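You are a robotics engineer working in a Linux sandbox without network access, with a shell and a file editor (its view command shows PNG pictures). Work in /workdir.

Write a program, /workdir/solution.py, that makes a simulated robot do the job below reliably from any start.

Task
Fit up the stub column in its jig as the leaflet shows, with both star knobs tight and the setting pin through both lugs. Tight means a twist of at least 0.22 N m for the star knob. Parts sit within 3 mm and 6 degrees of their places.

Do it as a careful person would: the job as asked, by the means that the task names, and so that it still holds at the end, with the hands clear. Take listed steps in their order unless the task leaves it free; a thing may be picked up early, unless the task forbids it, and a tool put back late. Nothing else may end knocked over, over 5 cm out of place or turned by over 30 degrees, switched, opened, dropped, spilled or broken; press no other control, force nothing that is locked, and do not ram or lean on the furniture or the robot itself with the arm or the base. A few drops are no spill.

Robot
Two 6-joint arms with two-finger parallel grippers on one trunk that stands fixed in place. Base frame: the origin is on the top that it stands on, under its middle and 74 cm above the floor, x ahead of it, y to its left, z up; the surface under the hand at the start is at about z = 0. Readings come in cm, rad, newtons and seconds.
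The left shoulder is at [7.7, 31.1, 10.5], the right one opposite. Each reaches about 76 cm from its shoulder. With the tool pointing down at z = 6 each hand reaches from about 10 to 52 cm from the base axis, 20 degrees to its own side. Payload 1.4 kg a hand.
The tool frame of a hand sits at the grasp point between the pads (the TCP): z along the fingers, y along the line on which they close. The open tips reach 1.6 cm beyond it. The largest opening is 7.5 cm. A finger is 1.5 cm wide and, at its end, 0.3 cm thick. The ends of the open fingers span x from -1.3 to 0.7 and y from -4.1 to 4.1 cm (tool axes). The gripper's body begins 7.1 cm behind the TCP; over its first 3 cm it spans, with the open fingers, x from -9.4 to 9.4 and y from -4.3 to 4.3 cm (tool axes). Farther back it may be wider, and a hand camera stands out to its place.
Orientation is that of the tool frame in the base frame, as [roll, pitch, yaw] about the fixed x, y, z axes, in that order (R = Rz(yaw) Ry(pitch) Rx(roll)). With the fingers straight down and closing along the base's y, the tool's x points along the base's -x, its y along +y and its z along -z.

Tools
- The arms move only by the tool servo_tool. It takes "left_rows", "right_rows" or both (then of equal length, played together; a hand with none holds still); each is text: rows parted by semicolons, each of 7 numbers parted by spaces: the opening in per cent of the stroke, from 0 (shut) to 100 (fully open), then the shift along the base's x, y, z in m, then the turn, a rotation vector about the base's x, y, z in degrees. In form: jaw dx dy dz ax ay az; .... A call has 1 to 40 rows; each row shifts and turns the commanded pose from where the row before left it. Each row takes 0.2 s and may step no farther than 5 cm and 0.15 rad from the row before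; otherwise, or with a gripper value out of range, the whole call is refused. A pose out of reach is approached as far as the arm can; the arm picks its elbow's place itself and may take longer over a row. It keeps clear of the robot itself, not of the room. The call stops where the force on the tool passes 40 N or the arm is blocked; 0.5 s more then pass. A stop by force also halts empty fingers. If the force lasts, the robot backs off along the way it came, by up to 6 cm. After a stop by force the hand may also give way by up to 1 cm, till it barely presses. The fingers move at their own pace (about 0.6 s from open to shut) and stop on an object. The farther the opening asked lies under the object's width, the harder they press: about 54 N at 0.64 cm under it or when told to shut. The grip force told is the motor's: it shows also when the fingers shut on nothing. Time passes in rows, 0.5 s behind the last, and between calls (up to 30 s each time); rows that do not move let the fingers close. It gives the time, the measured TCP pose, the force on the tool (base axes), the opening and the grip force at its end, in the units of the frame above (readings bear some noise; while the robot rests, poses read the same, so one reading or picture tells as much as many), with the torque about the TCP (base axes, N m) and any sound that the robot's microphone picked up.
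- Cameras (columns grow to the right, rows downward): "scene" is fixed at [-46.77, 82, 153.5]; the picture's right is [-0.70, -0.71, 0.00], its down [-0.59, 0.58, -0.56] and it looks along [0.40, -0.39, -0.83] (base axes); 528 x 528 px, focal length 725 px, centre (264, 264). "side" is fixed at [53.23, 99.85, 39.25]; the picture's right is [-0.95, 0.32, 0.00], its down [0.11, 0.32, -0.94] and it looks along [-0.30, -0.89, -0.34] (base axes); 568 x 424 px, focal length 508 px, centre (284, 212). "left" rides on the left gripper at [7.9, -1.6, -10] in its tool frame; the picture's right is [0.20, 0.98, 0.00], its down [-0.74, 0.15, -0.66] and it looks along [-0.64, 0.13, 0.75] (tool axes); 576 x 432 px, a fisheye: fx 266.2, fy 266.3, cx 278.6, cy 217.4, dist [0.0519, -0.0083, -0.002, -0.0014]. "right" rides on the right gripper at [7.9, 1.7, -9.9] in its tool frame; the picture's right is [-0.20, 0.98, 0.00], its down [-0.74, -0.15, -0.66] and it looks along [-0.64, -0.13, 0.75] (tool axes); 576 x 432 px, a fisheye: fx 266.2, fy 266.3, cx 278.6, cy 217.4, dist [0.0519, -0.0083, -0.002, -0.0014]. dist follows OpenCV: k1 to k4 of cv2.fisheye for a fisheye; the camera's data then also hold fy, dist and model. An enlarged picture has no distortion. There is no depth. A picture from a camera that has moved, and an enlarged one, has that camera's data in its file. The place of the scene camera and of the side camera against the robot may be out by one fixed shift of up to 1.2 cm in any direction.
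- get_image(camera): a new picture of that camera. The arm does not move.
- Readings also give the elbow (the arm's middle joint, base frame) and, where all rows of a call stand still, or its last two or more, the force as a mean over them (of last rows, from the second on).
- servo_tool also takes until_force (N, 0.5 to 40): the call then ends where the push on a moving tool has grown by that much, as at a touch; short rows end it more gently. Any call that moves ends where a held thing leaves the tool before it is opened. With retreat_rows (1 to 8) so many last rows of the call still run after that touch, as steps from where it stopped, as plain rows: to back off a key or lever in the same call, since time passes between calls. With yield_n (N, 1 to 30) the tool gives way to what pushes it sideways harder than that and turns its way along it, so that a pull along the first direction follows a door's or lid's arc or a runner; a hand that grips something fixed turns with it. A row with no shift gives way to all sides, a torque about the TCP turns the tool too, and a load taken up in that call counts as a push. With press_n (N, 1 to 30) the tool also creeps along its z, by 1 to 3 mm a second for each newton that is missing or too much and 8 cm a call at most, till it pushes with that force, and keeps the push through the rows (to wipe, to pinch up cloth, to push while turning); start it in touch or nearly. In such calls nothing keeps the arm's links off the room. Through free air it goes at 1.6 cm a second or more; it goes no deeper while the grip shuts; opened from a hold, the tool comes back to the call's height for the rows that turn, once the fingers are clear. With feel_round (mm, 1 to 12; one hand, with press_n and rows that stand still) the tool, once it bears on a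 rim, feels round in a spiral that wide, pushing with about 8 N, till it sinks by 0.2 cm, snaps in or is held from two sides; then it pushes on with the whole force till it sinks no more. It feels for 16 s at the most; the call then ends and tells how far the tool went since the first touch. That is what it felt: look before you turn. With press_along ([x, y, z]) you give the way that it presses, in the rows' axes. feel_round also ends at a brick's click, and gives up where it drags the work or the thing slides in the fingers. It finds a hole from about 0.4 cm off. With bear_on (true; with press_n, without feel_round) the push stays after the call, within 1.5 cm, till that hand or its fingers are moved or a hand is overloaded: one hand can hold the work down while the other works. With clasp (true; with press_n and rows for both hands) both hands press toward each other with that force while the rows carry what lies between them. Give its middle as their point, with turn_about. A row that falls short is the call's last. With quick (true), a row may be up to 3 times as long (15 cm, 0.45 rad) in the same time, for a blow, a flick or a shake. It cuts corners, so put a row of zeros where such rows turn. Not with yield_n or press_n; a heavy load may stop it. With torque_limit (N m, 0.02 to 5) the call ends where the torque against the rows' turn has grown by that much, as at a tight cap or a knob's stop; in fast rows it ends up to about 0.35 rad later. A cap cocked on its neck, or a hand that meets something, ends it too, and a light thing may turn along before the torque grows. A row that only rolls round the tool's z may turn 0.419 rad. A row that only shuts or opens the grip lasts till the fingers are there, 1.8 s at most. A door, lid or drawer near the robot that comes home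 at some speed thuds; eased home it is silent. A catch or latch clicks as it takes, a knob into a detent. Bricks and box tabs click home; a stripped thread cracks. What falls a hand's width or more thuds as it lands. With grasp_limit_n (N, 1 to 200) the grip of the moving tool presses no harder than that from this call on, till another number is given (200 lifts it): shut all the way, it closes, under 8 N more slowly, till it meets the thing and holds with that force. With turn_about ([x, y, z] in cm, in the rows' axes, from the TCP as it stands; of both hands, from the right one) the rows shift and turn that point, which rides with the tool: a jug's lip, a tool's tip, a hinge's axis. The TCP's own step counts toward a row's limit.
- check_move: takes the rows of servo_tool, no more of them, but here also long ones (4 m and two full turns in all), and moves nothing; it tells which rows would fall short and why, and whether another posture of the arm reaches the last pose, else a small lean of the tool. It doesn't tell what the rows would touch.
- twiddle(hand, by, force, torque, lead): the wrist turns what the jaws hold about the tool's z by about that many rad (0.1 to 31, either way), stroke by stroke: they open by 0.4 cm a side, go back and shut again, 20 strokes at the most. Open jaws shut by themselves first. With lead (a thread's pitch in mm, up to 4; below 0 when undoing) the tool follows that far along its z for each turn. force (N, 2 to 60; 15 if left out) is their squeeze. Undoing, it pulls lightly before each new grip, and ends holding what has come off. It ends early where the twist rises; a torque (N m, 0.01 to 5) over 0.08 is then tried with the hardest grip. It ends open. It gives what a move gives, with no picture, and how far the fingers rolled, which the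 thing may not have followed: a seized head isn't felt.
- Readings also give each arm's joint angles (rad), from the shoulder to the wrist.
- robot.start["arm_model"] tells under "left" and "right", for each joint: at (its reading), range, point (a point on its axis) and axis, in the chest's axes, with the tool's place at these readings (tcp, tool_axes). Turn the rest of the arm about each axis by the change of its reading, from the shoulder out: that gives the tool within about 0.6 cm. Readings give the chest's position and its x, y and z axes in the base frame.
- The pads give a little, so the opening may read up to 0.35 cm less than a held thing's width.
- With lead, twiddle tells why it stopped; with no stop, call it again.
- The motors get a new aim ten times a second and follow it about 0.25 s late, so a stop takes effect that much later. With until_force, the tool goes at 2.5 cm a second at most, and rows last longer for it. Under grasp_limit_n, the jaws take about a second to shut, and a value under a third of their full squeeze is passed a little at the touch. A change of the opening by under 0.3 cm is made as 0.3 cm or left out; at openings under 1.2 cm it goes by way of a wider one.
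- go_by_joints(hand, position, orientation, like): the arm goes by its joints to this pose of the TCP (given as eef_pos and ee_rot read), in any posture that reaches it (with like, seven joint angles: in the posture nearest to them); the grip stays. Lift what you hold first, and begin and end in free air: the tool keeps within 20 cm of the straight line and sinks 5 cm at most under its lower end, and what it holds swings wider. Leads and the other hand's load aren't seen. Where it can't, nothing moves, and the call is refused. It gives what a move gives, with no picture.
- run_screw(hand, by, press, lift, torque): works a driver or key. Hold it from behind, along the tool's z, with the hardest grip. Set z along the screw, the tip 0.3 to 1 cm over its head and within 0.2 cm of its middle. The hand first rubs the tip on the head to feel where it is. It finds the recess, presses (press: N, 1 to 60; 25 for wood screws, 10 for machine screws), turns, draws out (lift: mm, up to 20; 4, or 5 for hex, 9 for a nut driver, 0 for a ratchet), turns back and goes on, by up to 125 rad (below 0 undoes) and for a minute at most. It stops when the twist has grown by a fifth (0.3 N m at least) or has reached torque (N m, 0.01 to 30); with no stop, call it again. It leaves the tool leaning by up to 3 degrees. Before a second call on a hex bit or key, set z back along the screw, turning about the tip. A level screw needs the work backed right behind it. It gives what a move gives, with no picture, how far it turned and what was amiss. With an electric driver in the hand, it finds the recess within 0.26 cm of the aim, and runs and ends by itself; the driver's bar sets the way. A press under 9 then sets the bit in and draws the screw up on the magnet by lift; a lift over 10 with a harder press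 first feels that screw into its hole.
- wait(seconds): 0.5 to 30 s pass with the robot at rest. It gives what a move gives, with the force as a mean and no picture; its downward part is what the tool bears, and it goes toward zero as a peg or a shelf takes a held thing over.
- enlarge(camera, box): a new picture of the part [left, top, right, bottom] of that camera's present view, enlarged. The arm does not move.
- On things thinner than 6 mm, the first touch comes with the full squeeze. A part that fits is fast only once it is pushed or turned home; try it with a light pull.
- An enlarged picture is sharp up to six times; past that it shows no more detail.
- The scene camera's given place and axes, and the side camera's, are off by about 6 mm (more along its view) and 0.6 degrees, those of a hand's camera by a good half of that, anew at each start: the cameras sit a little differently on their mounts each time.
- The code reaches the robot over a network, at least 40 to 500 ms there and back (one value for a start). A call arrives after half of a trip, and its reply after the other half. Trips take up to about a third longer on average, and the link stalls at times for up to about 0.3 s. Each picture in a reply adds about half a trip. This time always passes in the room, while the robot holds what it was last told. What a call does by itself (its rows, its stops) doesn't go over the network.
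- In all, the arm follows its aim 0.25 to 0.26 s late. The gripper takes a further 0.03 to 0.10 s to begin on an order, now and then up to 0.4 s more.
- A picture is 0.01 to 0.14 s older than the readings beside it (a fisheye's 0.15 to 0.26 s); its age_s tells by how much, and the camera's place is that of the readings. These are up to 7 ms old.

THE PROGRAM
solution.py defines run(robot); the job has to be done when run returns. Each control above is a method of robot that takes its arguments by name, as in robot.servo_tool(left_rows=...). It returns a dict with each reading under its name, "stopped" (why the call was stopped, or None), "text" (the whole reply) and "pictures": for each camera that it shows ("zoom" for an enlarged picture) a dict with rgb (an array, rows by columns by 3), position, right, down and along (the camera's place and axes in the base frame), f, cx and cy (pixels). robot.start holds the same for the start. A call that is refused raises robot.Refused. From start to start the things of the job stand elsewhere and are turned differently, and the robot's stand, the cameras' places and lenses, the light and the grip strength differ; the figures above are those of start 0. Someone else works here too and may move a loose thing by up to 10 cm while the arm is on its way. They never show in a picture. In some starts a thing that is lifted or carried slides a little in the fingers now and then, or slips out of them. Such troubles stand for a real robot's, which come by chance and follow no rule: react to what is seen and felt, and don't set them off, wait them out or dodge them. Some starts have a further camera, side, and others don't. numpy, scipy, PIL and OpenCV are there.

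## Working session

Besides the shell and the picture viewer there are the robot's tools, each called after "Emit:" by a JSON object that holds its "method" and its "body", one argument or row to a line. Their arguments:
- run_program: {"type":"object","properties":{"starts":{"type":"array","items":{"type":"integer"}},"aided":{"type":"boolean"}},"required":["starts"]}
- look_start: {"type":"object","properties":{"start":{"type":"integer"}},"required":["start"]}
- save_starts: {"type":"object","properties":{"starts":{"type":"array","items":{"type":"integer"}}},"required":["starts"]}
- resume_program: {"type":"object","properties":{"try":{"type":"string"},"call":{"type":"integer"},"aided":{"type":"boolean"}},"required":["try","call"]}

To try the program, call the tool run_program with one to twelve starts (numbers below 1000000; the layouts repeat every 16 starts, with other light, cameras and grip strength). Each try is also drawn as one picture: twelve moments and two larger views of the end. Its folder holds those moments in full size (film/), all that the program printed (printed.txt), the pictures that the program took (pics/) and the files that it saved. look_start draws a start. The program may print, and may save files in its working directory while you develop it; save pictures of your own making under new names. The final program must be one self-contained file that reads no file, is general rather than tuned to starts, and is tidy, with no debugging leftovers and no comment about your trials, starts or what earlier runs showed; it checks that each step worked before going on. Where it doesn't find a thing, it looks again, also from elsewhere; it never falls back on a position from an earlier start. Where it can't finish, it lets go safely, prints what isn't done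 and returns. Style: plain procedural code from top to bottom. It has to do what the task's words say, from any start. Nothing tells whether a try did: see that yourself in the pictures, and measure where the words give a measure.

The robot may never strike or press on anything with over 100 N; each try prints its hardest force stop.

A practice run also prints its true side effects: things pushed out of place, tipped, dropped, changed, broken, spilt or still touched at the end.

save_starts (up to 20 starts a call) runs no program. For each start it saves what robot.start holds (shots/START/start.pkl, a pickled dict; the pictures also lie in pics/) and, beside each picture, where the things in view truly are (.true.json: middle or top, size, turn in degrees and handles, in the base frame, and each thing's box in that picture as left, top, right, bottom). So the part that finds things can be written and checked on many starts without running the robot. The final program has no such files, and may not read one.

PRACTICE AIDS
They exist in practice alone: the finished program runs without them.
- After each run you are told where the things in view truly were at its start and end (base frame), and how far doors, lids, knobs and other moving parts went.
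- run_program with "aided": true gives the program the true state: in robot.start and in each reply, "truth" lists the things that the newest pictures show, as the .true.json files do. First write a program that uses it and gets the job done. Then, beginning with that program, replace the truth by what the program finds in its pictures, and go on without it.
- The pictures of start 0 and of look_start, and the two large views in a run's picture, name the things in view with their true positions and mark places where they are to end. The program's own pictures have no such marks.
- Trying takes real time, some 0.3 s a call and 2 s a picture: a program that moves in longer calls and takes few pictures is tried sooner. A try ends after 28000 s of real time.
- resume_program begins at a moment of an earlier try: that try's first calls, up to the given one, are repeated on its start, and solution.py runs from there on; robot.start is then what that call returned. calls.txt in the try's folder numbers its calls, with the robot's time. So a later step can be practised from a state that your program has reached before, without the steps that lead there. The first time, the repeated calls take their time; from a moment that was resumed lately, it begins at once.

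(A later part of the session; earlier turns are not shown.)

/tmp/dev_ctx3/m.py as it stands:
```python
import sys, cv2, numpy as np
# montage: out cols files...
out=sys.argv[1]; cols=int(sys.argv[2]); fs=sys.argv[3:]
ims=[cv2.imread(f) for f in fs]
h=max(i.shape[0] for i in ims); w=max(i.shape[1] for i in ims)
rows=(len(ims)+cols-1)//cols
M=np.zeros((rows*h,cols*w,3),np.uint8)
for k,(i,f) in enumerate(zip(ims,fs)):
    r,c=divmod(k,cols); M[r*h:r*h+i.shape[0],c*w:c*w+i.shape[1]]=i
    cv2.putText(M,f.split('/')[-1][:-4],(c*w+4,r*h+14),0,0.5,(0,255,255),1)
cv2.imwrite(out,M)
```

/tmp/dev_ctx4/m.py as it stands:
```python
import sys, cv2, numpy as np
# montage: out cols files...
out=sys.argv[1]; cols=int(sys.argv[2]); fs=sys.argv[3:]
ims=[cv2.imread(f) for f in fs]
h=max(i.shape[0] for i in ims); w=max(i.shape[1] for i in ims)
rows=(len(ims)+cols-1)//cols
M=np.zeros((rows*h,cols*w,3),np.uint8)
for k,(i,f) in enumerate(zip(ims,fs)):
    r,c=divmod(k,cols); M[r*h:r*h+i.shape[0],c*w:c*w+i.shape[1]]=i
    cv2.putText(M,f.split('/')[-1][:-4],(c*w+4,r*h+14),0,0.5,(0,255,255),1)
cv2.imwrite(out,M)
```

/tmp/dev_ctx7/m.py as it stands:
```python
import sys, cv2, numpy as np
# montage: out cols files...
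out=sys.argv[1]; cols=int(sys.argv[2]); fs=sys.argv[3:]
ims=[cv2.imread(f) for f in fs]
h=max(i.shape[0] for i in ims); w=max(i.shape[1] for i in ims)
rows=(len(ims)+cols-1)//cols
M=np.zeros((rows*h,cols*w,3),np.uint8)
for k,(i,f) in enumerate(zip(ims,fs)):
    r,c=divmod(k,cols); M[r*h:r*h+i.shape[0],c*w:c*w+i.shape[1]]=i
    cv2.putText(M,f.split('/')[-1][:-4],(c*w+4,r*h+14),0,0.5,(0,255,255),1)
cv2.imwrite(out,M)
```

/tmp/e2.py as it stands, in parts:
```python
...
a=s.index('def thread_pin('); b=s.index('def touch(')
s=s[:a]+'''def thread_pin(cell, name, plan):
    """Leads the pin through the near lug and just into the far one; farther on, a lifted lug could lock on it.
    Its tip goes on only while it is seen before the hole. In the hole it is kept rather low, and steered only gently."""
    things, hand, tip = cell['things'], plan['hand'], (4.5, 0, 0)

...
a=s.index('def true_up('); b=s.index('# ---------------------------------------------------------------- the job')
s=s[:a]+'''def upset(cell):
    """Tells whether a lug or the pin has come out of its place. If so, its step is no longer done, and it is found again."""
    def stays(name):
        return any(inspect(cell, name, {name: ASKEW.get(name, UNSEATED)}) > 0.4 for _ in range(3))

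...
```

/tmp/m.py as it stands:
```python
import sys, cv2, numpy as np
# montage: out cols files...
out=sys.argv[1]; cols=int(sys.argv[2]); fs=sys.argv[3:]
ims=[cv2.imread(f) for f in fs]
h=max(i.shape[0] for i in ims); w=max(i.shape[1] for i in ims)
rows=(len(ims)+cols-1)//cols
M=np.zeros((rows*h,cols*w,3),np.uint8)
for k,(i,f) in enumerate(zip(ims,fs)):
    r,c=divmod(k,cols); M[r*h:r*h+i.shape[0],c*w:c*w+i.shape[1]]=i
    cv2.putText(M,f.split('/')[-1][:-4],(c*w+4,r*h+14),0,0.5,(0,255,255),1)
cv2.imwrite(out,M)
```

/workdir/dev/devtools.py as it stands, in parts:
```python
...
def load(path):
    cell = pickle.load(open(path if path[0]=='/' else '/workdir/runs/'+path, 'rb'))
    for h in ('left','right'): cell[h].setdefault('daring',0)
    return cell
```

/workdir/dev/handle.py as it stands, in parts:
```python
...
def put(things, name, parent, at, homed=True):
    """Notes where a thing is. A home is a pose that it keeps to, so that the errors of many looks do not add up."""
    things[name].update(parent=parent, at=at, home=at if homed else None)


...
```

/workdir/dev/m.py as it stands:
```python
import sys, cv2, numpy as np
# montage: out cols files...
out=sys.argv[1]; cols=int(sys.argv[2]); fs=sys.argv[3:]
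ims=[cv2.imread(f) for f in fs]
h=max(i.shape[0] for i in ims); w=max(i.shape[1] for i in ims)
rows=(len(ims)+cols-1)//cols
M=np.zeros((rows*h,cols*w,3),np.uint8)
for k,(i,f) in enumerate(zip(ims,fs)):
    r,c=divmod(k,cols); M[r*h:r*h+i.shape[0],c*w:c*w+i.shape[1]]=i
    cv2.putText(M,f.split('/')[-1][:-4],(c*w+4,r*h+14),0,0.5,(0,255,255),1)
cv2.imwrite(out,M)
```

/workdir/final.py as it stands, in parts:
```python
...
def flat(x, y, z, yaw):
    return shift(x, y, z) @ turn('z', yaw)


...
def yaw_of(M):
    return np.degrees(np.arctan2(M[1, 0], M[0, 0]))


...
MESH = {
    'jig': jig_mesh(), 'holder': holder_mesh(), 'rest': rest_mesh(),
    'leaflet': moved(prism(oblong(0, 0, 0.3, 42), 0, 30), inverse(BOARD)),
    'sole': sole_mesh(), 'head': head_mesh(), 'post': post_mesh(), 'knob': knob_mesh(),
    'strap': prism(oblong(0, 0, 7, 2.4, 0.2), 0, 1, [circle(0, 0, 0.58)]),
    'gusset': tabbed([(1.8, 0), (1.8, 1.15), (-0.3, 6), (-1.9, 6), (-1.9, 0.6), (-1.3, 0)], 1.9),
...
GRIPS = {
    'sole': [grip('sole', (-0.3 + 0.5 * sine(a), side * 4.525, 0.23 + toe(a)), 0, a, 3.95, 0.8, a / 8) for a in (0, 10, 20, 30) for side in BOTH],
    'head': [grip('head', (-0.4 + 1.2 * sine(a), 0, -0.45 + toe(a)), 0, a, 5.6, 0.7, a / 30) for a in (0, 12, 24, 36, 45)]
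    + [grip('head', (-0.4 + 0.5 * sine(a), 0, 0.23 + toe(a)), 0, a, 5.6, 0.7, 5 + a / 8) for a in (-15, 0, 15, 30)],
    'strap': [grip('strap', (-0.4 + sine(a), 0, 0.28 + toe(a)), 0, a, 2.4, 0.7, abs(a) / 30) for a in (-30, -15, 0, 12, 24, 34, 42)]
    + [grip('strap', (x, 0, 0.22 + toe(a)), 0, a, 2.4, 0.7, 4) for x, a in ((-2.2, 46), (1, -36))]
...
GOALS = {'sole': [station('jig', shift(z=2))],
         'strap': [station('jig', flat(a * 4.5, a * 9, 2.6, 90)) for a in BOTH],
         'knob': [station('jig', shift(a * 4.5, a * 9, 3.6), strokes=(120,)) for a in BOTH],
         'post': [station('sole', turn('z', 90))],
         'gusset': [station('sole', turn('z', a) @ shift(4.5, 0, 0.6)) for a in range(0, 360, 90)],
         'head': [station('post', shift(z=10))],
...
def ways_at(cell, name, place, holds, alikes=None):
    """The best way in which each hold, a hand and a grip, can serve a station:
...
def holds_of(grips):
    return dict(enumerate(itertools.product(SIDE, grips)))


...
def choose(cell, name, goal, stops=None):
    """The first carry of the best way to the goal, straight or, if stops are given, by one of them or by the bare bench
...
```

View /tmp/a.png

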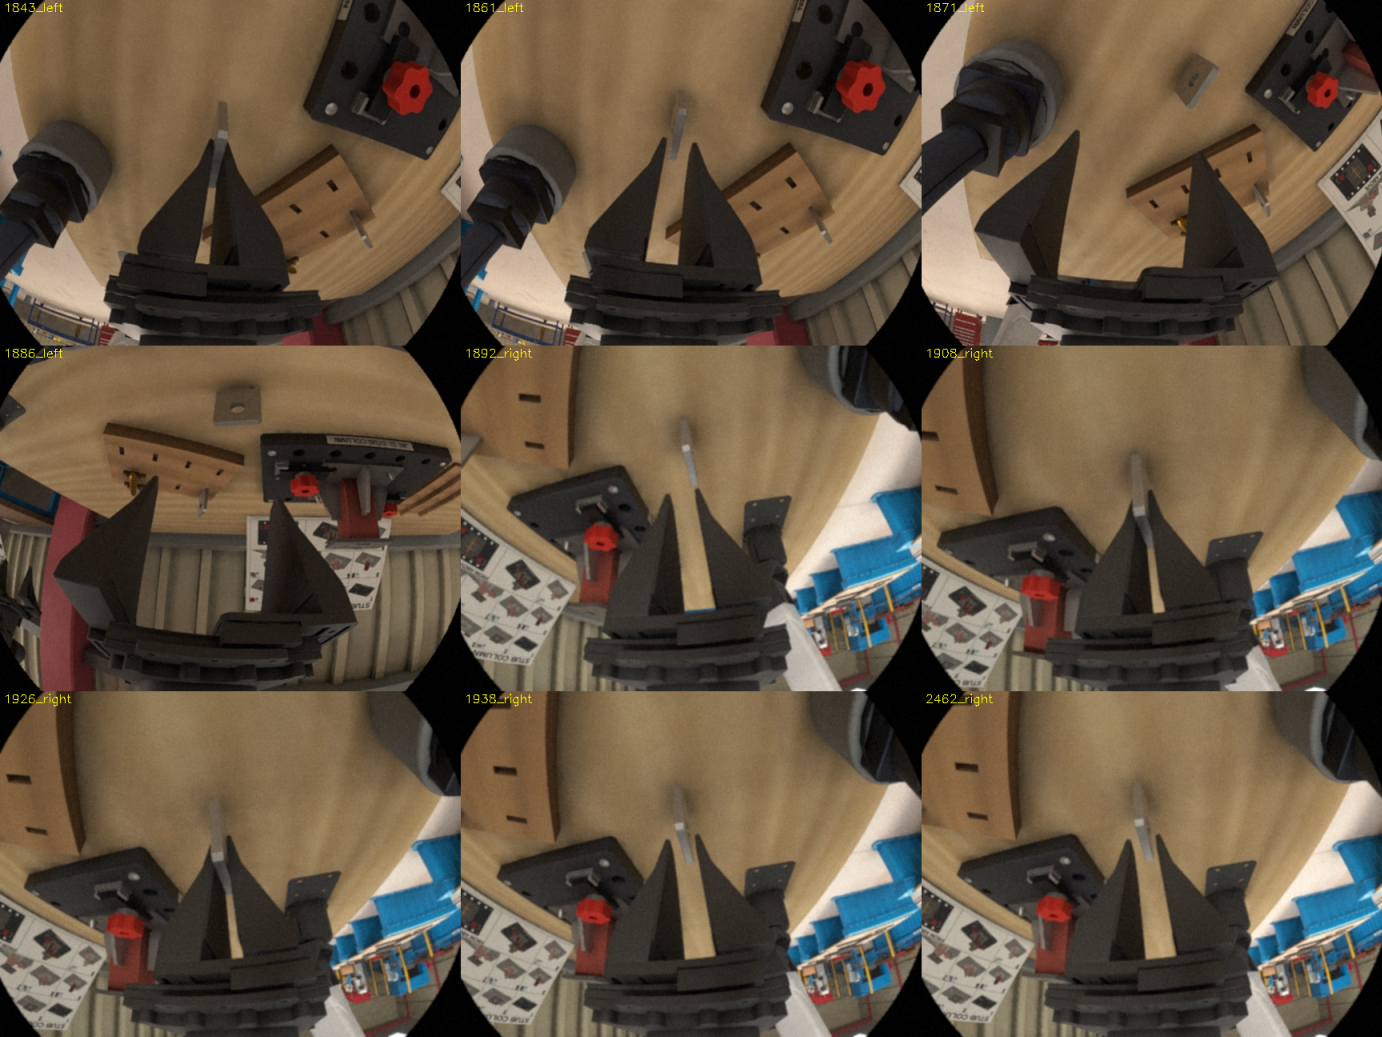

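```bash
cd /workdir && for d in runs/*; do n=${d##*start}; if [ $((n%16)) = 2 ] && ls $d/cell_head.pkl >/dev/null 2>&1; then echo $d; fi; done; cat dev/t9.py | head -50; sed -n '/^def lifted/,/^def crowding/p' dev/plan.py; sed -n '/^def choose(/,/^def takings/p' dev/plan.py
```

```text
runs/033_start130
runs/036_start210
runs/044_start402
from t4 import *
for i in map(int,sys.argv[1:]):
    cell=layout(i); T=cell['things']; out=[]
    for kind,goals in GOALS.items():
        if kind=='lug':
            for n,g in zip(('lug 1','lug 2'),goals):
                p=choose(cell,n,g); out.append(f"{p['hand'][0]}{p['grip']['lean']}/{p['grip']['width']}({p['cost']:.0f})" if p else 'none')
        if kind!='pin':
            for n,g in zip([n for n in T if kind_of(n)==kind],goals): T[n].update(parent=g['parent'],at=g['at'])
    for n,g in zip(('lug 1','lug 2'),GOALS['lug']):
        for a in (-28,28):
            T[n]['at']=g['at']@shift(z=.28)@turn('x',a); p=choose(cell,n,g); T[n]['at']=g['at']
            out.append(f"{p['hand'][0]}{p['grip']['lean']}/{p['grip']['width']}({p['cost']:.0f})" if p else 'none')
    print(i,*out,flush=True)
def lifted(kind, place, M, more=0.0):
    """The pose from which a held thing goes to M at a station: a gusset keeps off the post, the pin comes endwise."""
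    if kind == 'pin' and place['parent'] == 'head':
        return shift(z=0.4 * more) @ M @ shift(-place.get('endwise', 7.6) - 0.5 * more)
    height = (LIFT[kind] if place['parent'] or place.get('perched') else 1.2) + more
    return shift(z=height) @ M @ shift(0.2 * height * (kind == 'gusset' and place['parent'] == 'sole'))


def reach_cost(cell, hand, kind, place, g, way):
    """How awkward it is for an arm to serve a station by a grip, and the joint angles that it passes there."""
    M = where(cell, place) @ way['alike']
    tool = M @ g['tool']
    if way['stroke'] and tool[2, 2] > -0.89:
        return np.inf, None
    strokes = [M @ turn('z', -a) @ g['tool'] for a in np.arange(way['stroke'] + 15, 20, -45)]
    q = [joints_for(cell[hand], passed) for passed in [tool, lifted(kind, place, M) @ g['tool'], tool @ way['exit']] + strokes]
    room = min(leeway(cell[hand], angles) for angles in q) + g['slack'] / 8
    if room < 0.03:
        return np.inf, None
    cost = g['cost'] / 2 + 30 * (1 - way['exit'][2, 2]) + abs(tool[2, 1]) * (3 if place['parent'] == 'holder' else 1)
    bend = min(angles[2] for angles in q)
    cost += 0.12 / room + 0.12 / (bend - 0.2) ** 2 + np.interp(bend, (0.5, 0.75), (6, 0)) + 0.4 * abs(q[0][4]) + 0.2 * abs(q[0][5])
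    if way['stroke']:
        cost += abs(g['lean']) / 8 + 3e4 / way['stroke'] ** 2 - 1.5
    return cost, np.vstack([np.linspace(q[0], end, 12)[[1, 6, 11]] for end in q[1:3]] + q[3:])


def crowding_cost(cell, hand, q, g, blocks):
def choose(cell, name, goal, stops=None):
    """The first carry of the best way to the goal, straight or, if stops are given, by one of them or by the bare bench
    for a new grip: its cost, hand and grip, the way at the start, the station and the way there."""
    thing, kind = cell['things'][name], kind_of(name)
    holds = holds_of(GRIPS[kind])
    there = ways_at(cell, name, goal, holds)
    if thing['parent'] in SIDE:
        holds[-1], here = present_hold(cell, name), {-1: {'cost': 1}} if thing['grip']['upright'] else {}
        there |= ways_at(cell, name, goal, {-1: holds[-1]})
    else:
        here = ways_at(cell, name, thing, holds)
    for k, way in (*here.items(), *there.items()):
        way['cost'] += 2.5 * cell['failures'].count((name, holds[k][0], holds[k][1]['lean']))
    direct, key = cheapest(here, there)
    best, place, ways = direct, goal, there
    if best > 9 and here and there and stops is not None:
        for count, stop in enumerate(stops + bench_stops(cell, name, goal)):
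            via = ways_at(cell, name, stop, {k: holds[k] for k in here})
            first, first_key = cheapest(here, via)
            if first < best:
                second, _ = cheapest(ways_at(cell, name, stop, {k: holds[k] for k in there if k >= 0}), there)
                cost = first + second + (stop['parent'] is None) * FOOT[kind] * 3
                if cost < best and second < direct - 1:
                    best, key, place, ways = cost, first_key, stop, via
            if best < 9 + count / 8:
                break
    if key is None:
        return {}
    return {'cost': best, 'hand': holds[key][0], 'grip': holds[key][1], 'from': here[key], 'place': place, 'to': ways[key]}


def takings(kind, giver, held):
```

```bash
cd /workdir/dev && cat > t10.py <<'E'
from handle import *
from devtools import *
import time
for run in ('044_start402','036_start210','033_start130'):
    cell=load(run+'/cell_head.pkl'); T=cell['things']
    for n,t in T.items():
        if t['mesh'] is not None: t['mesh']=MESH[n.split()[0]]
    cell['failures']=[]
    print(run,T['jig']['at'][:2,3].round(1), yaw_of(T['jig']['at']).round(1))
    for yaw in (-91,89):
      put(T,'lug 2',None,flat(15.2,8.0,0.56,yaw),False)
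      for gi,goal in enumerate(GOALS['lug']):
        holds=holds_of(GRIPS['lug'])
        here=ways_at(cell,'lug 2',T['lug 2'],holds); there=ways_at(cell,'lug 2',goal,holds)
        f=lambda w:' '.join(f"{holds[k][0][0]}{holds[k][1]['lean']}{'e' if holds[k][1]['width']>1 else ''}:{v['cost']:.1f}" for k,v in w.items())
        if yaw<0: print(' here',f(here)); print(' there',f(there))
        t=time.time(); p=choose(cell,'lug 2',goal,[])
        print('  ->',p and (round(p['cost'],1),p['hand'],p['grip']['lean'],p['place']['parent'],p['place']['at'][:2,3].round(1),round(yaw_of(p['place']['at']))),round(time.time()-t))
E
timeout 550 python t10.py
```

```text
044_start402 [32.1 25. ] 0.6
 here l-15:1.4 l0:0.7 l15:0.9 l30:1.4 l45:1.8 l52:2.5 l0e:11.0 l20e:15.2 r0:1.3 r15:0.9 r30:1.0 r45:1.3 r52:1.8 r58:3.3 r0e:11.1 r20e:11.3 r40e:12.0
 there l20e:10.8 l40e:10.6 l55e:10.6 l68e:10.8 r58:2.0
  -> (np.float64(5.3), 'right', 58, 'head', array([ 0. , -1.6]), 0) 0
 here l-15:1.4 l0:0.7 l15:0.9 l30:1.4 l45:1.8 l52:2.5 l0e:11.0 l20e:15.2 r0:1.3 r15:0.9 r30:1.0 r45:1.3 r52:1.8 r58:3.3 r0e:11.1 r20e:11.3 r40e:12.0
 there l20e:10.8 l40e:10.6 l55e:10.8 l68e:11.0 r52:4.5 r58:1.8
  -> (np.float64(5.1), 'right', 58, 'head', array([0. , 1.6]), 0) 0
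  -> (np.float64(5.3), 'right', 58, 'head', array([ 0. , -1.6]), 0) 0
  -> (np.float64(5.1), 'right', 58, 'head', array([0. , 1.6]), 0) 0
036_start210 [32.1 24.9] 0.2
 here l-15:1.4 l0:0.8 l15:0.9 l30:1.4 l45:1.8 l52:2.5 l0e:11.0 l20e:15.2 r0:1.3 r15:0.9 r30:1.0 r45:1.3 r52:1.8 r58:3.3 r0e:11.1 r20e:11.3 r40e:12.0
 there l20e:10.8 l40e:10.6 l55e:10.8 l68e:10.9 r52:5.2 r58:1.8
  -> (np.float64(5.1), 'right', 58, 'head', array([ 0. , -1.6]), 0) 0
 here l-15:1.4 l0:0.8 l15:0.9 l30:1.4 l45:1.8 l52:2.5 l0e:11.0 l20e:15.2 r0:1.3 r15:0.9 r30:1.0 r45:1.3 r52:1.8 r58:3.3 r0e:11.1 r20e:11.3 r40e:12.0
 there l20e:10.8 l40e:10.6 l55e:10.6 l68e:10.8 r58:2.0
  -> (np.float64(5.3), 'right', 58, 'head', array([0. , 1.6]), 0) 0
  -> (np.float64(5.1), 'right', 58, 'head', array([ 0. , -1.6]), 0) 0
  -> (np.float64(5.3), 'right', 58, 'head', array([0. , 1.6]), 0) 0
033_start130 [32.  25.1] 0.1
 here l-15:1.4 l0:0.7 l15:0.9 l30:1.3 l45:1.8 l52:2.4 l0e:11.0 l20e:15.2 r0:1.2 r15:0.9 r30:1.0 r45:1.3 r52:1.8 r58:3.3 r0e:11.1 r20e:11.3 r40e:12.0
 there l20e:10.8 l40e:10.6 l55e:10.8 l68e:11.0 r52:6.1 r58:1.8
  -> (np.float64(5.1), 'right', 58, 'head', array([ 0. , -1.6]), 0) 0
 here l-15:1.4 l0:0.7 l15:0.9 l30:1.3 l45:1.8 l52:2.4 l0e:11.0 l20e:15.2 r0:1.2 r15:0.9 r30:1.0 r45:1.3 r52:1.8 r58:3.3 r0e:11.1 r20e:11.3 r40e:12.0
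 there l20e:10.8 l40e:10.6 l55e:10.6 l68e:10.8 r58:2.2
  -> (np.float64(5.5), 'right', 58, 'head', array([0. , 1.6]), 0) 0
  -> (np.float64(5.1), 'right', 58, 'head', array([ 0. , -1.6]), 0) 0
  -> (np.float64(5.5), 'right', 58, 'head', array([0. , 1.6]), 0) 0
```

```bash
cd /workdir/runs/051_start514/pics && ls | grep png | sort -n | awk -F_ '$1>1540 && $1<1645' | grep -v zoom | tr '\n' ' ' | sed 's/.png//g'; python /workdir/dev/m.py /tmp/a.png 4 1646_right.png 1663_right.png 1682_right.png 1697_right.png 1702_right.png 1711_right.png 1727_right.png 1750_right.png 1802_right.png 1809_left.png 1830_left.png 1839_left.png; python - <<'E'
import cv2
im=cv2.imread('/tmp/a.png'); cv2.imwrite('/tmp/a.png',cv2.resize(im,None,fx=.62,fy=.62,interpolation=cv2.INTER_AREA))
import json,glob
for n in sorted((int(f.split('_')[0]),f) for f in glob.glob('*_right.json')+glob.glob('*_left.json')):
    if 1690<n[0]<1995:
        j=json.load(open(n[1])); print(n[1][:6],j['position'],[round(v,2) for v in j['along']],end=' | ')
E
```

```text
1546_right 1550_right 1555_right 1563_right 1565_right 1571_right 1580_right 1589_right 1595_right 1600_right 1604_right 1615_right 1623_right 1628_right 1630_right 1640_right 1691_r [33.06, 11.0, 16.3] [0.13, 0.99, 0.08] | 1697_r [33.08, 10.98, 16.54] [0.13, 0.99, 0.07] | 1702_r [32.47, 10.4, 20.28] [0.12, 0.99, 0.11] | 1704_r [32.46, 10.4, 20.28] [0.12, 0.99, 0.11] | 1711_r [32.87, 10.93, 17.2] [0.11, 0.99, 0.08] | 1716_r [33.01, 11.17, 15.87] [0.11, 0.98, 0.14] | 1720_r [32.86, 10.91, 17.07] [0.11, 0.99, 0.12] | 1727_r [33.15, 11.07, 17.33] [0.14, 0.99, 0.06] | 1736_r [32.82, 10.7, 17.13] [0.14, 0.99, 0.06] | 1743_r [32.54, 10.44, 17.4] [0.15, 0.99, 0.06] | 1750_r [33.01, 10.97, 16.64] [0.14, 0.99, 0.07] | 1798_r [4.72, 9.65, 21.27] [0.84, -0.0, -0.55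] | 1800_r [4.72, 9.65, 21.27] [0.84, -0.0, -0.55] | 1802_r [4.72, 9.65, 21.27] [0.84, -0.0, -0.55] | 1809_l [14.37, 17.66, 20.2] [0.06, -0.65, -0.76] | 1815_l [14.7, 17.52, 17.44] [0.06, -0.65, -0.76] | 1819_l [14.58, 17.6, 17.71] [0.07, -0.66, -0.75] | 1826_l [14.48, 17.72, 13.79] [0.07, -0.66, -0.75] | 1830_l [14.49, 17.73, 13.79] [0.07, -0.66, -0.75] | 1835_l [14.47, 17.89, 15.4] [0.07, -0.66, -0.75] | 1839_l [14.68, 17.37, 16.74] [0.07, -0.66, -0.75] | 1843_l [14.49, 15.83, 18.11] [0.08, -0.64, -0.77] | 1846_l [14.49, 15.82, 18.11] [0.08, -0.64, -0.77] | 1850_l [14.29, 16.09, 16.39] [0.08, -0.64, -0.77] | 1861_l [14.42, 16.21, 18.67] [0.08, -0.64, -0.77] | 1866_l [6.34, 10.69, 21.92] [0.35, -0.58, -0.74] | 1869_l [6.34, 10.69, 21.92] [0.35, -0.58, -0.74] | 1871_l [6.34, 10.69, 21.92] [0.35, -0.58, -0.74] | 1875_l [14.54, 15.91, 20.32] [0.09, -0.64, -0.76] | 1882_l [0.66, 11.12, 18.79] [0.92, -0.25, -0.3] | 1884_l [0.66, 11.12, 18.79] [0.92, -0.25, -0.3] | 1886_l [0.66, 11.12, 18.79] [0.92, -0.25, -0.3] | 1892_r [14.98, -3.88, 18.17] [0.11, 0.8, -0.58] | 1896_r [14.87, -3.67, 15.86] [0.09, 0.81, -0.58] | 1904_r [14.66, -2.63, 11.68] [0.09, 0.81, -0.58] | 1908_r [14.73, -2.6, 11.71] [0.09, 0.81, -0.58] | 1913_r [14.64, -2.68, 13.34] [0.1, 0.81, -0.58] | 1917_r [14.52, -2.71, 14.58] [0.11, 0.81, -0.58] | 1920_r [14.52, -2.71, 14.58] [0.11, 0.81, -0.58] | 1926_r [14.52, -2.99, 12.75] [0.11, 0.8, -0.58] | 1938_r [14.57, -3.91, 15.05] [0.11, 0.8, -0.59] | 1942_r [14.67, -3.93, 17.92] [0.12, 0.8, -0.58] | 1947_r [14.77, -3.9, 15.78] [0.1, 0.81, -0.58] | 1951_r [14.9, -2.85, 11.73] [0.1, 0.81, -0.58] | 1955_r [14.79, -2.84, 11.66] [0.1, 0.81, -0.58] | 1959_r [14.66, -2.67, 11.49] [0.1, 0.81, -0.58] | 1964_r [14.69, -2.52, 13.15] [0.1, 0.81, -0.58] | 1969_r [14.52, -2.92, 14.44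] [0.12, 0.81, -0.58] | 1972_r [14.52, -2.91, 14.45] [0.12, 0.81, -0.58] | 1977_r [14.47, -2.79, 12.44] [0.12, 0.8, -0.58] | 1988_r [14.47, -3.88, 14.81] [0.11, 0.8, -0.59] | 1992_r [14.74, -3.92, 18.0] [0.12, 0.81, -0.58] | 
```

View /tmp/a.png

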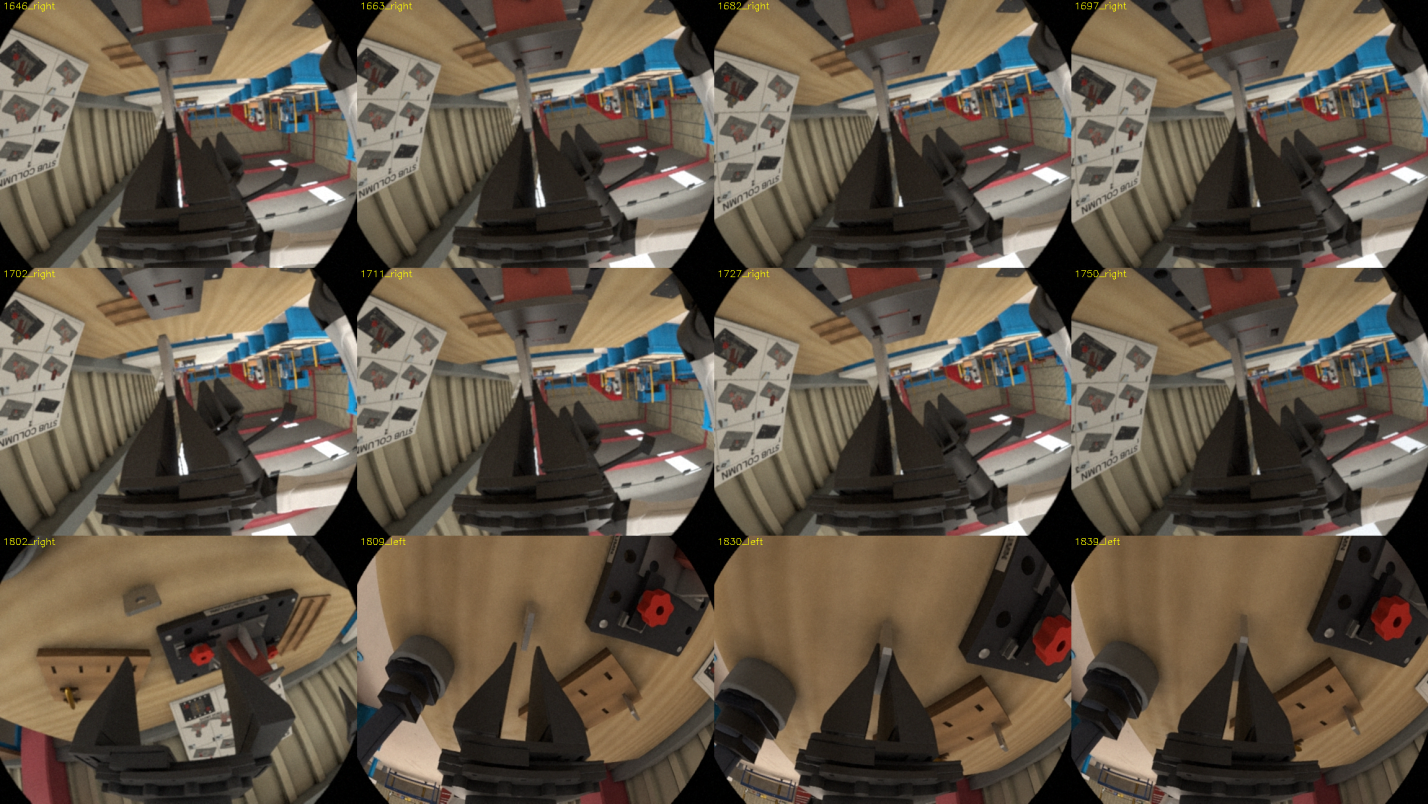

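```bash
cd /workdir/runs/051_start514/pics && python /workdir/dev/m.py /tmp/a.png 4 1564_zoom.png 1566_zoom.png 1572_zoom.png 1581_zoom.png 1590_zoom.png 1596_zoom.png 1605_zoom.png 1616_zoom.png 1624_zoom.png 1641_zoom.png 1660_zoom.png 1692_zoom.png 2>&1 | tail -1; ls | grep zoom.png | sort -n | awk -F_ '$1>1500 && $1<1760' | tr '\n' ' ' | sed 's/_zoom.png//g'; python - <<'E'
import json,glob
for n in sorted((int(f.split('_')[0]),f) for f in glob.glob('*_right.json')+glob.glob('*_left.json')):
    if 1520<n[0]<1695:
        j=json.load(open(n[1])); print(n[1][:6],j['position'],[round(v,2) for v in j['along']],end=' | ')
E
```

```text
AttributeError: 'NoneType' object has no attribute 'shape'
1502 1507 1515 1521 1525 1531 1537 1541 1547 1551 1556 1566 1572 1581 1590 1596 1601 1605 1616 1624 1631 1641 1647 1653 1660 1664 1674 1683 1692 1698 1705 1712 1717 1721 1728 1737 1744 1751 1524_l [31.51, 34.49, 22.0] [0.08, -0.77, -0.63] | 1530_l [31.6, 34.31, 24.18] [0.08, -0.77, -0.63] | 1536_r [23.16, 2.75, 9.79] [0.77, -0.63, 0.15] | 1540_r [23.2, 2.78, 7.58] [0.77, -0.62, 0.15] | 1546_r [23.19, 2.78, 4.52] [0.77, -0.62, 0.15] | 1550_r [23.21, 2.81, 4.56] [0.77, -0.63, 0.15] | 1555_r [23.23, 3.02, 7.15] [0.77, -0.63, 0.14] | 1563_r [32.45, 10.77, 18.94] [0.12, 0.98, 0.14] | 1565_r [32.45, 10.76, 18.95] [0.12, 0.98, 0.14] | 1571_r [33.15, 10.88, 17.25] [0.11, 0.99, 0.07] | 1580_r [32.79, 10.96, 17.5] [0.11, 0.99, 0.08] | 1589_r [32.87, 11.02, 17.59] [0.12, 0.99, 0.08] | 1595_r [33.02, 11.0, 17.24] [0.12, 0.99, 0.07] | 1600_r [33.46, 11.24, 15.84] [0.12, 0.98, 0.15] | 1604_r [33.18, 10.94, 16.84] [0.12, 0.98, 0.12] | 1615_r [32.84, 10.66, 16.92] [0.14, 0.99, 0.07] | 1623_r [32.57, 10.21, 17.82] [0.15, 0.99, 0.09] | 1628_r [32.85, 10.86, 19.37] [0.11, 0.99, 0.11] | 1630_r [32.85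, 10.86, 19.38] [0.11, 0.99, 0.11] | 1640_r [32.88, 11.18, 16.95] [0.11, 0.99, 0.08] | 1646_r [32.74, 10.97, 17.16] [0.12, 0.99, 0.08] | 1652_r [32.94, 10.97, 17.23] [0.11, 0.99, 0.08] | 1659_r [33.15, 11.27, 15.77] [0.12, 0.98, 0.15] | 1663_r [32.99, 11.05, 16.76] [0.12, 0.99, 0.12] | 1673_r [32.82, 10.46, 17.38] [0.14, 0.99, 0.09] | 1682_r [33.07, 10.92, 16.86] [0.13, 0.99, 0.08] | 1691_r [33.06, 11.0, 16.3] [0.13, 0.99, 0.08] | 
```

```bash
cd /workdir/runs/051_start514/pics && python /workdir/dev/m.py /tmp/a.png 4 1566_zoom.png 1572_zoom.png 1581_zoom.png 1590_zoom.png 1596_zoom.png 1601_zoom.png 1605_zoom.png 1616_zoom.png 1624_zoom.png 1653_zoom.png 1660_zoom.png 1683_zoom.png; python - <<'E'
import cv2,numpy as np
im=cv2.imread('/tmp/a.png'); im=(255*(im/255.)**.7).astype(np.uint8); cv2.imwrite('/tmp/a.png',cv2.resize(im,None,fx=.68,fy=.68,interpolation=cv2.INTER_AREA))
E
```

```text
(no output)
```

View /tmp/a.png

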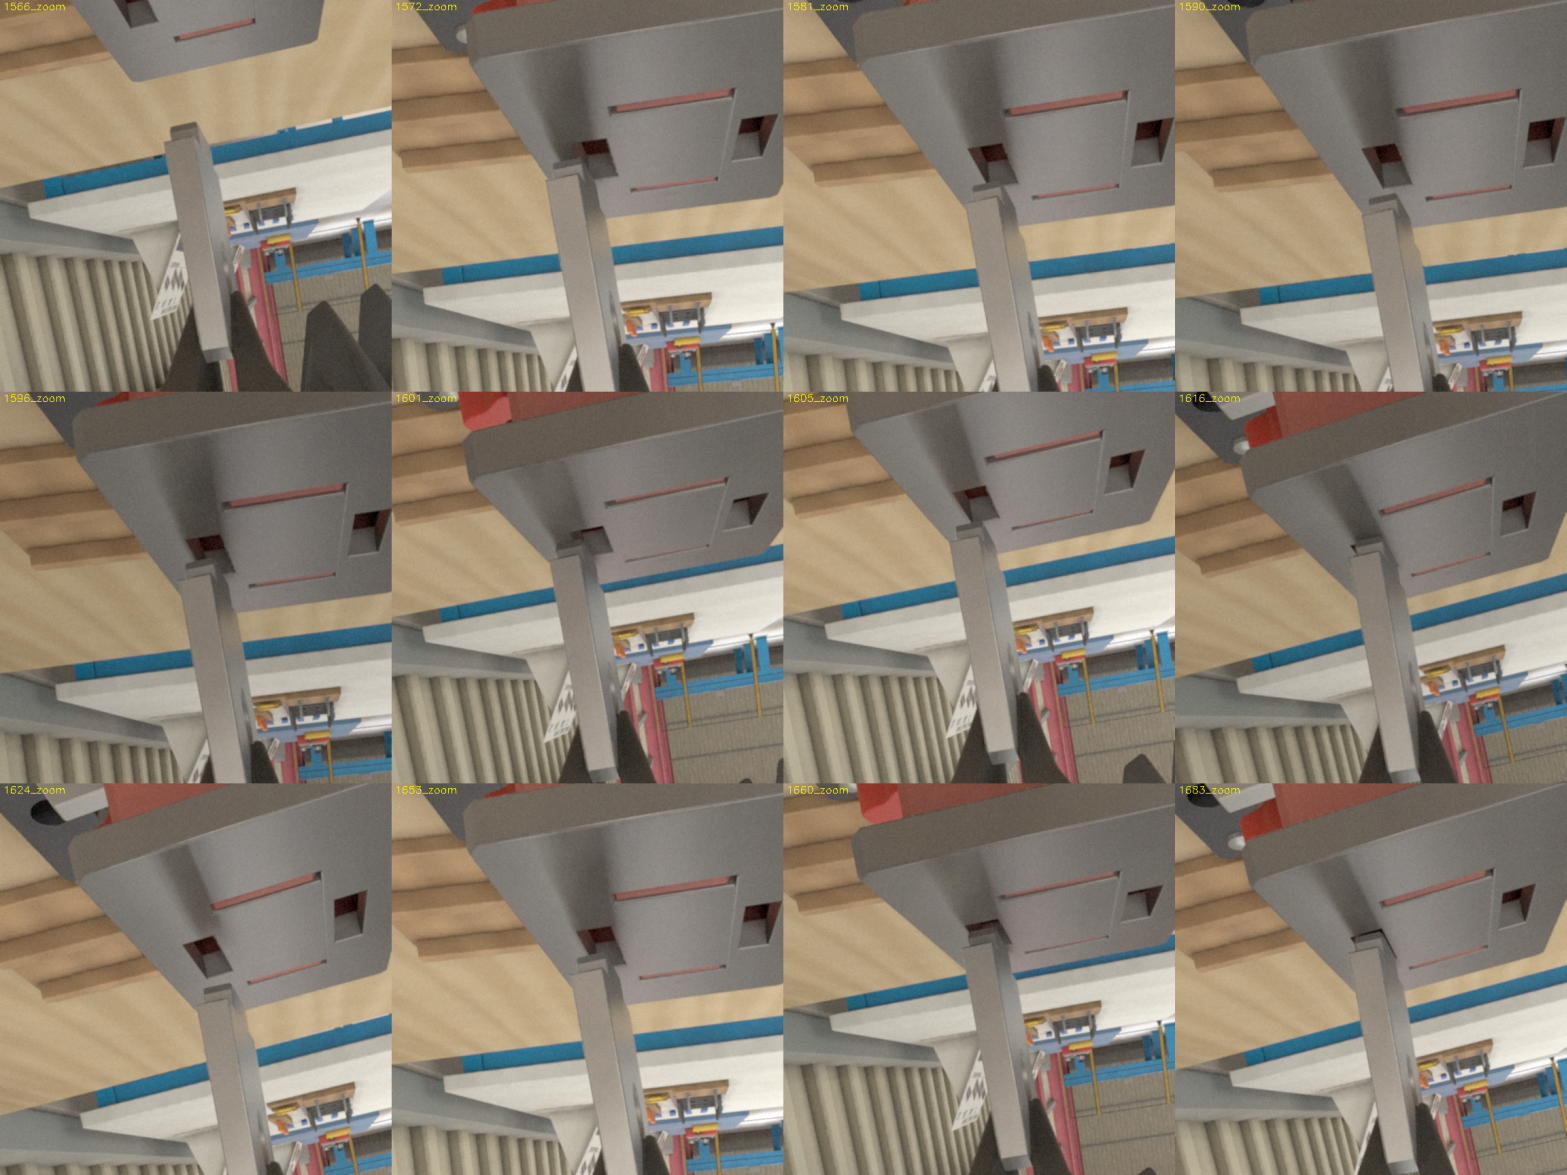

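```bash
cd /workdir && for d in runs/044_start402 runs/036_start210 runs/050_start435 runs/050_start443 runs/045_start427 runs/045_start419; do echo "## $d"; awk '/checkpoint head/{p=1} /checkpoint lug/{n++} p&&n<2' $d/log.txt | grep -v "^look\|^  look" | grep -i "plan\|seat\|TROUBLE\|checkpoint" | cut -c1-170 | head -14; done
```

```text
## runs/044_start402
== checkpoint head call 1324 time 2153.7 MB 410
== checkpoint carried lug 2 call 1356 time 2204.4 MB 410
  seat 0 [ 0.5  -0.16  0.53 -1.04 -1.3  -0.15] [-1.8, -2.9, -0.2]
  seat seen [ 0.72 -0.05  0.56 -1.27 -2.06 -0.23]
  seat 1 [ 0.09  0.15  0.06  0.56 -0.43  0.38] [2.3, 1.2, 0.1]
  seat seen [ 0.05  0.01  0.05  0.77 -0.49 -0.3 ]
== checkpoint lug 2 call 1419 time 2279.4 MB 410
== checkpoint carried lug 1 call 1451 time 2328.5 MB 410
  seat 0 [ 0.6   0.24  0.56 -0.43 -1.12  0.15] [0.9, 1.7, 1.0]
  seat seen [ 0.61  0.04  0.54 -1.   -1.7   0.2 ]
  seat 1 [ 0.07  0.13  0.01  1.11 -0.97  0.54] [0.8, 1.8, 1.6]
  seat seen [ 0.05 -0.02  0.04  1.31 -0.4   0.92]
## runs/036_start210
== checkpoint head call 1243 time 2361.9
== checkpoint carried lug 2 call 1276 time 2421.2
  seat 0 [ 0.31 -0.5   0.55 -1.02 -0.87 -0.59] [-0.1, -0.5, -1.5]
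  seat seen [ 0.48 -0.51  0.61 -1.4  -1.7  -0.46]
  seat 1 [ 0.19 -0.12  0.41 -0.24 -0.96  0.54] [-3.5, -5.6, -0.6]
  seat seen [ 0.03 -0.04  0.04 -0.8  -0.9   0.42]
== checkpoint lug 2 call 1363 time 2551.4
== checkpoint carried lug 1 call 1399 time 2613.5
  seat 0 [ 0.1   0.03  0.03 -0.7  -0.36 -0.54] [1.5, 3.1, 1.3]
  seat seen [ 0.08  0.03  0.01 -0.65  0.11 -0.03]
## runs/050_start435
== checkpoint head call 1230 time 2188.3 MB 420
== checkpoint carried lug 2 call 1263 time 2241.6 MB 420
  seat 0 [ 0.14  0.01  0.42 -0.35 -0.67 -0.18] [0.6, 0.7, 2.1]
  seat seen [ 0.01  0.    0.06 -0.73 -0.96  0.4 ]
== checkpoint lug 2 call 1300 time 2292.3 MB 420
== checkpoint carried lug 1 call 1336 time 2341.1 MB 420
  seat 0 [ 0.41 -0.19  0.52 -1.3  -0.99 -0.13] [1.5, 2.8, 1.1]
  seat seen [ 0.5   0.02  0.54 -1.03 -1.62  0.25]
  seat 1 [ 0.2   0.17 -0.01  0.58 -0.25  0.32] [1.7, 1.4, 1.6]
  seat seen [ 0.07 -0.02  0.03  0.8  -0.52  0.26]
## runs/050_start443
== checkpoint head call 1229 time 1968.7 MB 420
== checkpoint carried lug 2 call 1264 time 2019.5 MB 420
  seat 0 [ 0.35 -0.33  0.56 -0.63 -0.99 -1.17] [1.7, 2.2, 0.9]
  seat seen [ 0.44 -0.1   0.55 -0.15 -2.   -0.73]
  seat 1 [ 0.17  0.07  0.11  0.07 -0.64 -0.07] [3.8, 4.2, 2.0]
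  seat seen [ 0.01 -0.01  0.04 -0.13 -0.71  0.22]
== checkpoint lug 2 call 1347 time 2117.9 MB 420
== checkpoint carried lug 1 call 1383 time 2181.8 MB 420
== checkpoint carried lug 1 call 1438 time 2258.7 MB 420
  seat 0 [ 0.48 -0.41  0.56 -1.13 -1.   -0.32] [1.0, 1.9, 0.8]
  seat seen [ 0.65 -0.08  0.57 -1.2  -1.54  0.32]
  seat 1 [ 0.34 -0.1   0.64 -0.02 -1.14  0.45] [1.8, 1.9, 0.1]
  seat seen [ 0.05  0.01  0.04 -0.61 -0.82  0.01]
## runs/045_start427
== checkpoint head call 1202 time 2246.3 MB 432
== checkpoint carried lug 2 call 1236 time 2304.4 MB 432
  seat 0 [ 0.03 -0.06  0.04 -0.68 -0.2  -0.52] [1.6, 1.5, 1.3]
  seat seen [-0.04 -0.01  0.01 -1.    0.14 -0.55]
== checkpoint lug 2 call 1256 time 2334.1 MB 432
== checkpoint carried lug 1 call 1291 time 2400.0 MB 432
== checkpoint carried lug 1 call 1359 time 2504.6 MB 432
  seat 0 [ 0.79  0.12  0.67 -0.92 -1.5   0.69] [0.7, 3.5, 1.0]
  seat seen [ 0.44  0.03  0.45 -1.17 -0.31  0.41]
  seat 1 [ 0.65 -0.36  0.66 -0.26 -1.88  0.26] [1.1, 1.1, 0.8]
  seat seen [ 0.53 -0.5   0.64 -0.71 -3.05 -0.16]
  seat 2 [-0.18 -0.04  0.53 -0.85 -0.47 -0.35] [-1.2, -2.8, -1.5]
  seat seen [-0.14  0.02  0.06 -0.76 -1.11  0.04]
## runs/045_start419
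== checkpoint head call 1296 time 2277.5 MB 420
== checkpoint carried lug 2 call 1335 time 2336.0 MB 420
  seat 0 [ 0.08  0.    0.07 -0.28  0.31 -0.46] [2.4, 3.2, 2.6]
  seat seen [-0.01  0.    0.02 -0.91  0.46 -0.16]
== checkpoint lug 2 call 1380 time 2395.8 MB 420
== checkpoint carried lug 1 call 1415 time 2443.5 MB 420
  seat 0 [ 0.26 -0.19  0.56 -1.25 -0.33 -0.34] [1.2, 0.9, 0.3]
  seat seen [ 0.67 -0.05  0.56 -1.44 -1.13  0.5 ]
  seat 1 [ 0.41 -0.15  0.6  -0.34 -1.69  0.11] [1.7, 2.0, 0.8]
  seat seen [ 0.47 -0.32  0.61 -0.86 -1.69 -0.12]
  seat 2 [-0.02  0.04  0.01 -1.24 -0.48 -0.25] [-1.8, -1.8, -2.1]
  seat seen [-0.03  0.03  0.03 -1.36 -0.16 -0.22]
```

```bash
cd /workdir && awk '/checkpoint head/{p=1} /checkpoint lug/{n++} p&&n<2' runs/044_start402/log.txt | cut -c1-190 | head -70
```

```text
== checkpoint head call 1324 time 2153.7 MB 410
PICK lug 2 right lean 58 cost 5.13 t 2153.7
look 219 lug 2 holr=0.71/191 lug2=0.77/288 hand [ 0.03  0.02  0.02  1.07 -0.9   0.03]
   moved lug 2 [ 0.01  0.03  0.    0.14 -0.12  0.22]
  miss 2.56 1.36
look 220 lug 2 holr=0.75/203 lug2=0.81/338 hand [ 0.01  0.   -0.02  0.07 -0.03  0.  ]
   moved lug 2 [-0.02 -0.01  0.   -0.04  0.08  0.16]
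  miss 0.18 0.64
  miss 3.16 0.64
look 221 lug 2 holr=0.73/286 lug2=0.71/353 hand [-0.    0.    0.01  0.05  0.07  0.  ]
   moved lug 2 [ 0.   -0.01 -0.   -0.04  0.27 -0.13]
  miss 0.13 0.49
  shut 0.56
look 222 lug 2 holr=0.72/285 lug2=0.75/287 hand [ 0.   -0.    0.    0.02  0.04  0.  ]
   moved lug 2 [ 0.01  0.03  0.   -0.26  0.13  0.01]
  gripped [ 0.03  0.01  0.05  0.32  0.63 -0.19]
   slide 0.25 0.51 30.58 85.33
   slide 0.55 0.5 26.7 85.33
   slide 0.85 0.45 15.21 85.33
   slide 1.15 0.37 -8.35 85.33
   slide 1.45 0.34 -18.85 85.33
   slide 1.75 0.36 -12.42 85.33
   slide 2.05 0.35 -13.13 85.33
   slide 2.35 0.29 -30.57 85.33
   slide 2.65 0.29 -27.52 85.33
   slide 2.95 0.25 -36.71 85.33
   slide 3.25 0.21 -42.51 85.33
look 223 lug 2 lug2=0.74/254 hand [0. 0. 0. 0. 0. 0.]
   moved lug 2 [ 0.03 -0.01  0.02 -0.3  -0.14 -0.08]
AGAIN lug 2 lug 2 0.61 0.63 15.6 14.8
look 224 head jigg=0.87/44 head=0.69/155 lug2=0.61/75 hand [-0.26 -0.14  0.22 -0.81 -0.1  -0.13]
   moved head [-0.04 -0.03  0.02  0.3  -0.2  -0.05]
   moved lug 2 [-0.02  0.01  0.    0.15 -0.01  0.32]
   slide 0.25 0.58 48.31 80.41
   slide 0.55 0.52 33.31 80.41
   slide 0.85 0.42 4.39 80.41
   slide 1.15 0.37 -9.91 80.41
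   slide 1.45 0.33 -20.27 80.41
   slide 1.75 0.28 -37.74 80.41
   slide 2.05 0.28 -37.44 80.41
   slide 2.35 0.24 -48.71 80.41
   slide 2.65 0.19 -61.76 80.41
   slide 2.95 0.21 -52.73 80.41
   slide 3.25 0.2 -54.9 80.41
look 225 lug 2 lug2=0.71/256 hand [0. 0. 0. 0. 0. 0.]
   moved lug 2 [ 0.01  0.01 -0.    0.14  0.15  0.02]
== checkpoint carried lug 2 call 1356 time 2204.4 MB 410
look 226 head jigg=0.87/71 head=0.70/489 lug2=0.74/250 hand [ 0.03  0.05 -0.05  0.13  0.11  0.15]
   moved head [ 0.04 -0.    0.    0.36  0.13 -0.24]
   moved lug 2 [-0.01  0.01 -0.    0.19  0.06  0.05]
  lined 0.12 0.72 [-0.09 -0.01  0.98 -4.5   2.63  0.47]
look 227 head jigg=0.79/71 head=0.68/492 lug2=0.75/244 hand [ 0.01 -0.01  0.02 -0.1  -0.07 -0.02]
   moved head [ 0.01 -0.02  0.    0.03  0.02 -0.14]
   moved lug 2 [-0.    0.    0.01 -0.01 -0.06  0.06]
  lined 0.09 0.15 [-0.05 -0.1   0.97 -4.09  2.98 -0.01]
  seat 0 [ 0.5  -0.16  0.53 -1.04 -1.3  -0.15] [-1.8, -2.9, -0.2]
look 228 head jigg=0.79/48 head=0.66/483 lug2=0.73/250 hand [-0.11  0.13  0.06  0.17  0.11  0.27]
   moved head [-0.01 -0.   -0.   -0.1  -0.2   0.48]
   moved lug 2 [ 0.   -0.01 -0.01 -0.07  0.08 -0.05]
  seat seen [ 0.72 -0.05  0.56 -1.27 -2.06 -0.23]
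   slide 0.25 0.57 45.47 81.68
   slide 0.55 0.52 32.01 81.68
   slide 0.85 0.54 35.49 81.68
   slide 1.15 0.46 15.08 81.68
   slide 1.45 0.45 10.79 81.68
   slide 1.75 0.42 4.7 81.68
   slide 2.05 0.41 2.47 81.68
   slide 2.35 0.36 -8.26 81.68
   slide 2.65 0.33 -13.95 81.68
   slide 2.95 0.32 -14.91 81.68
```

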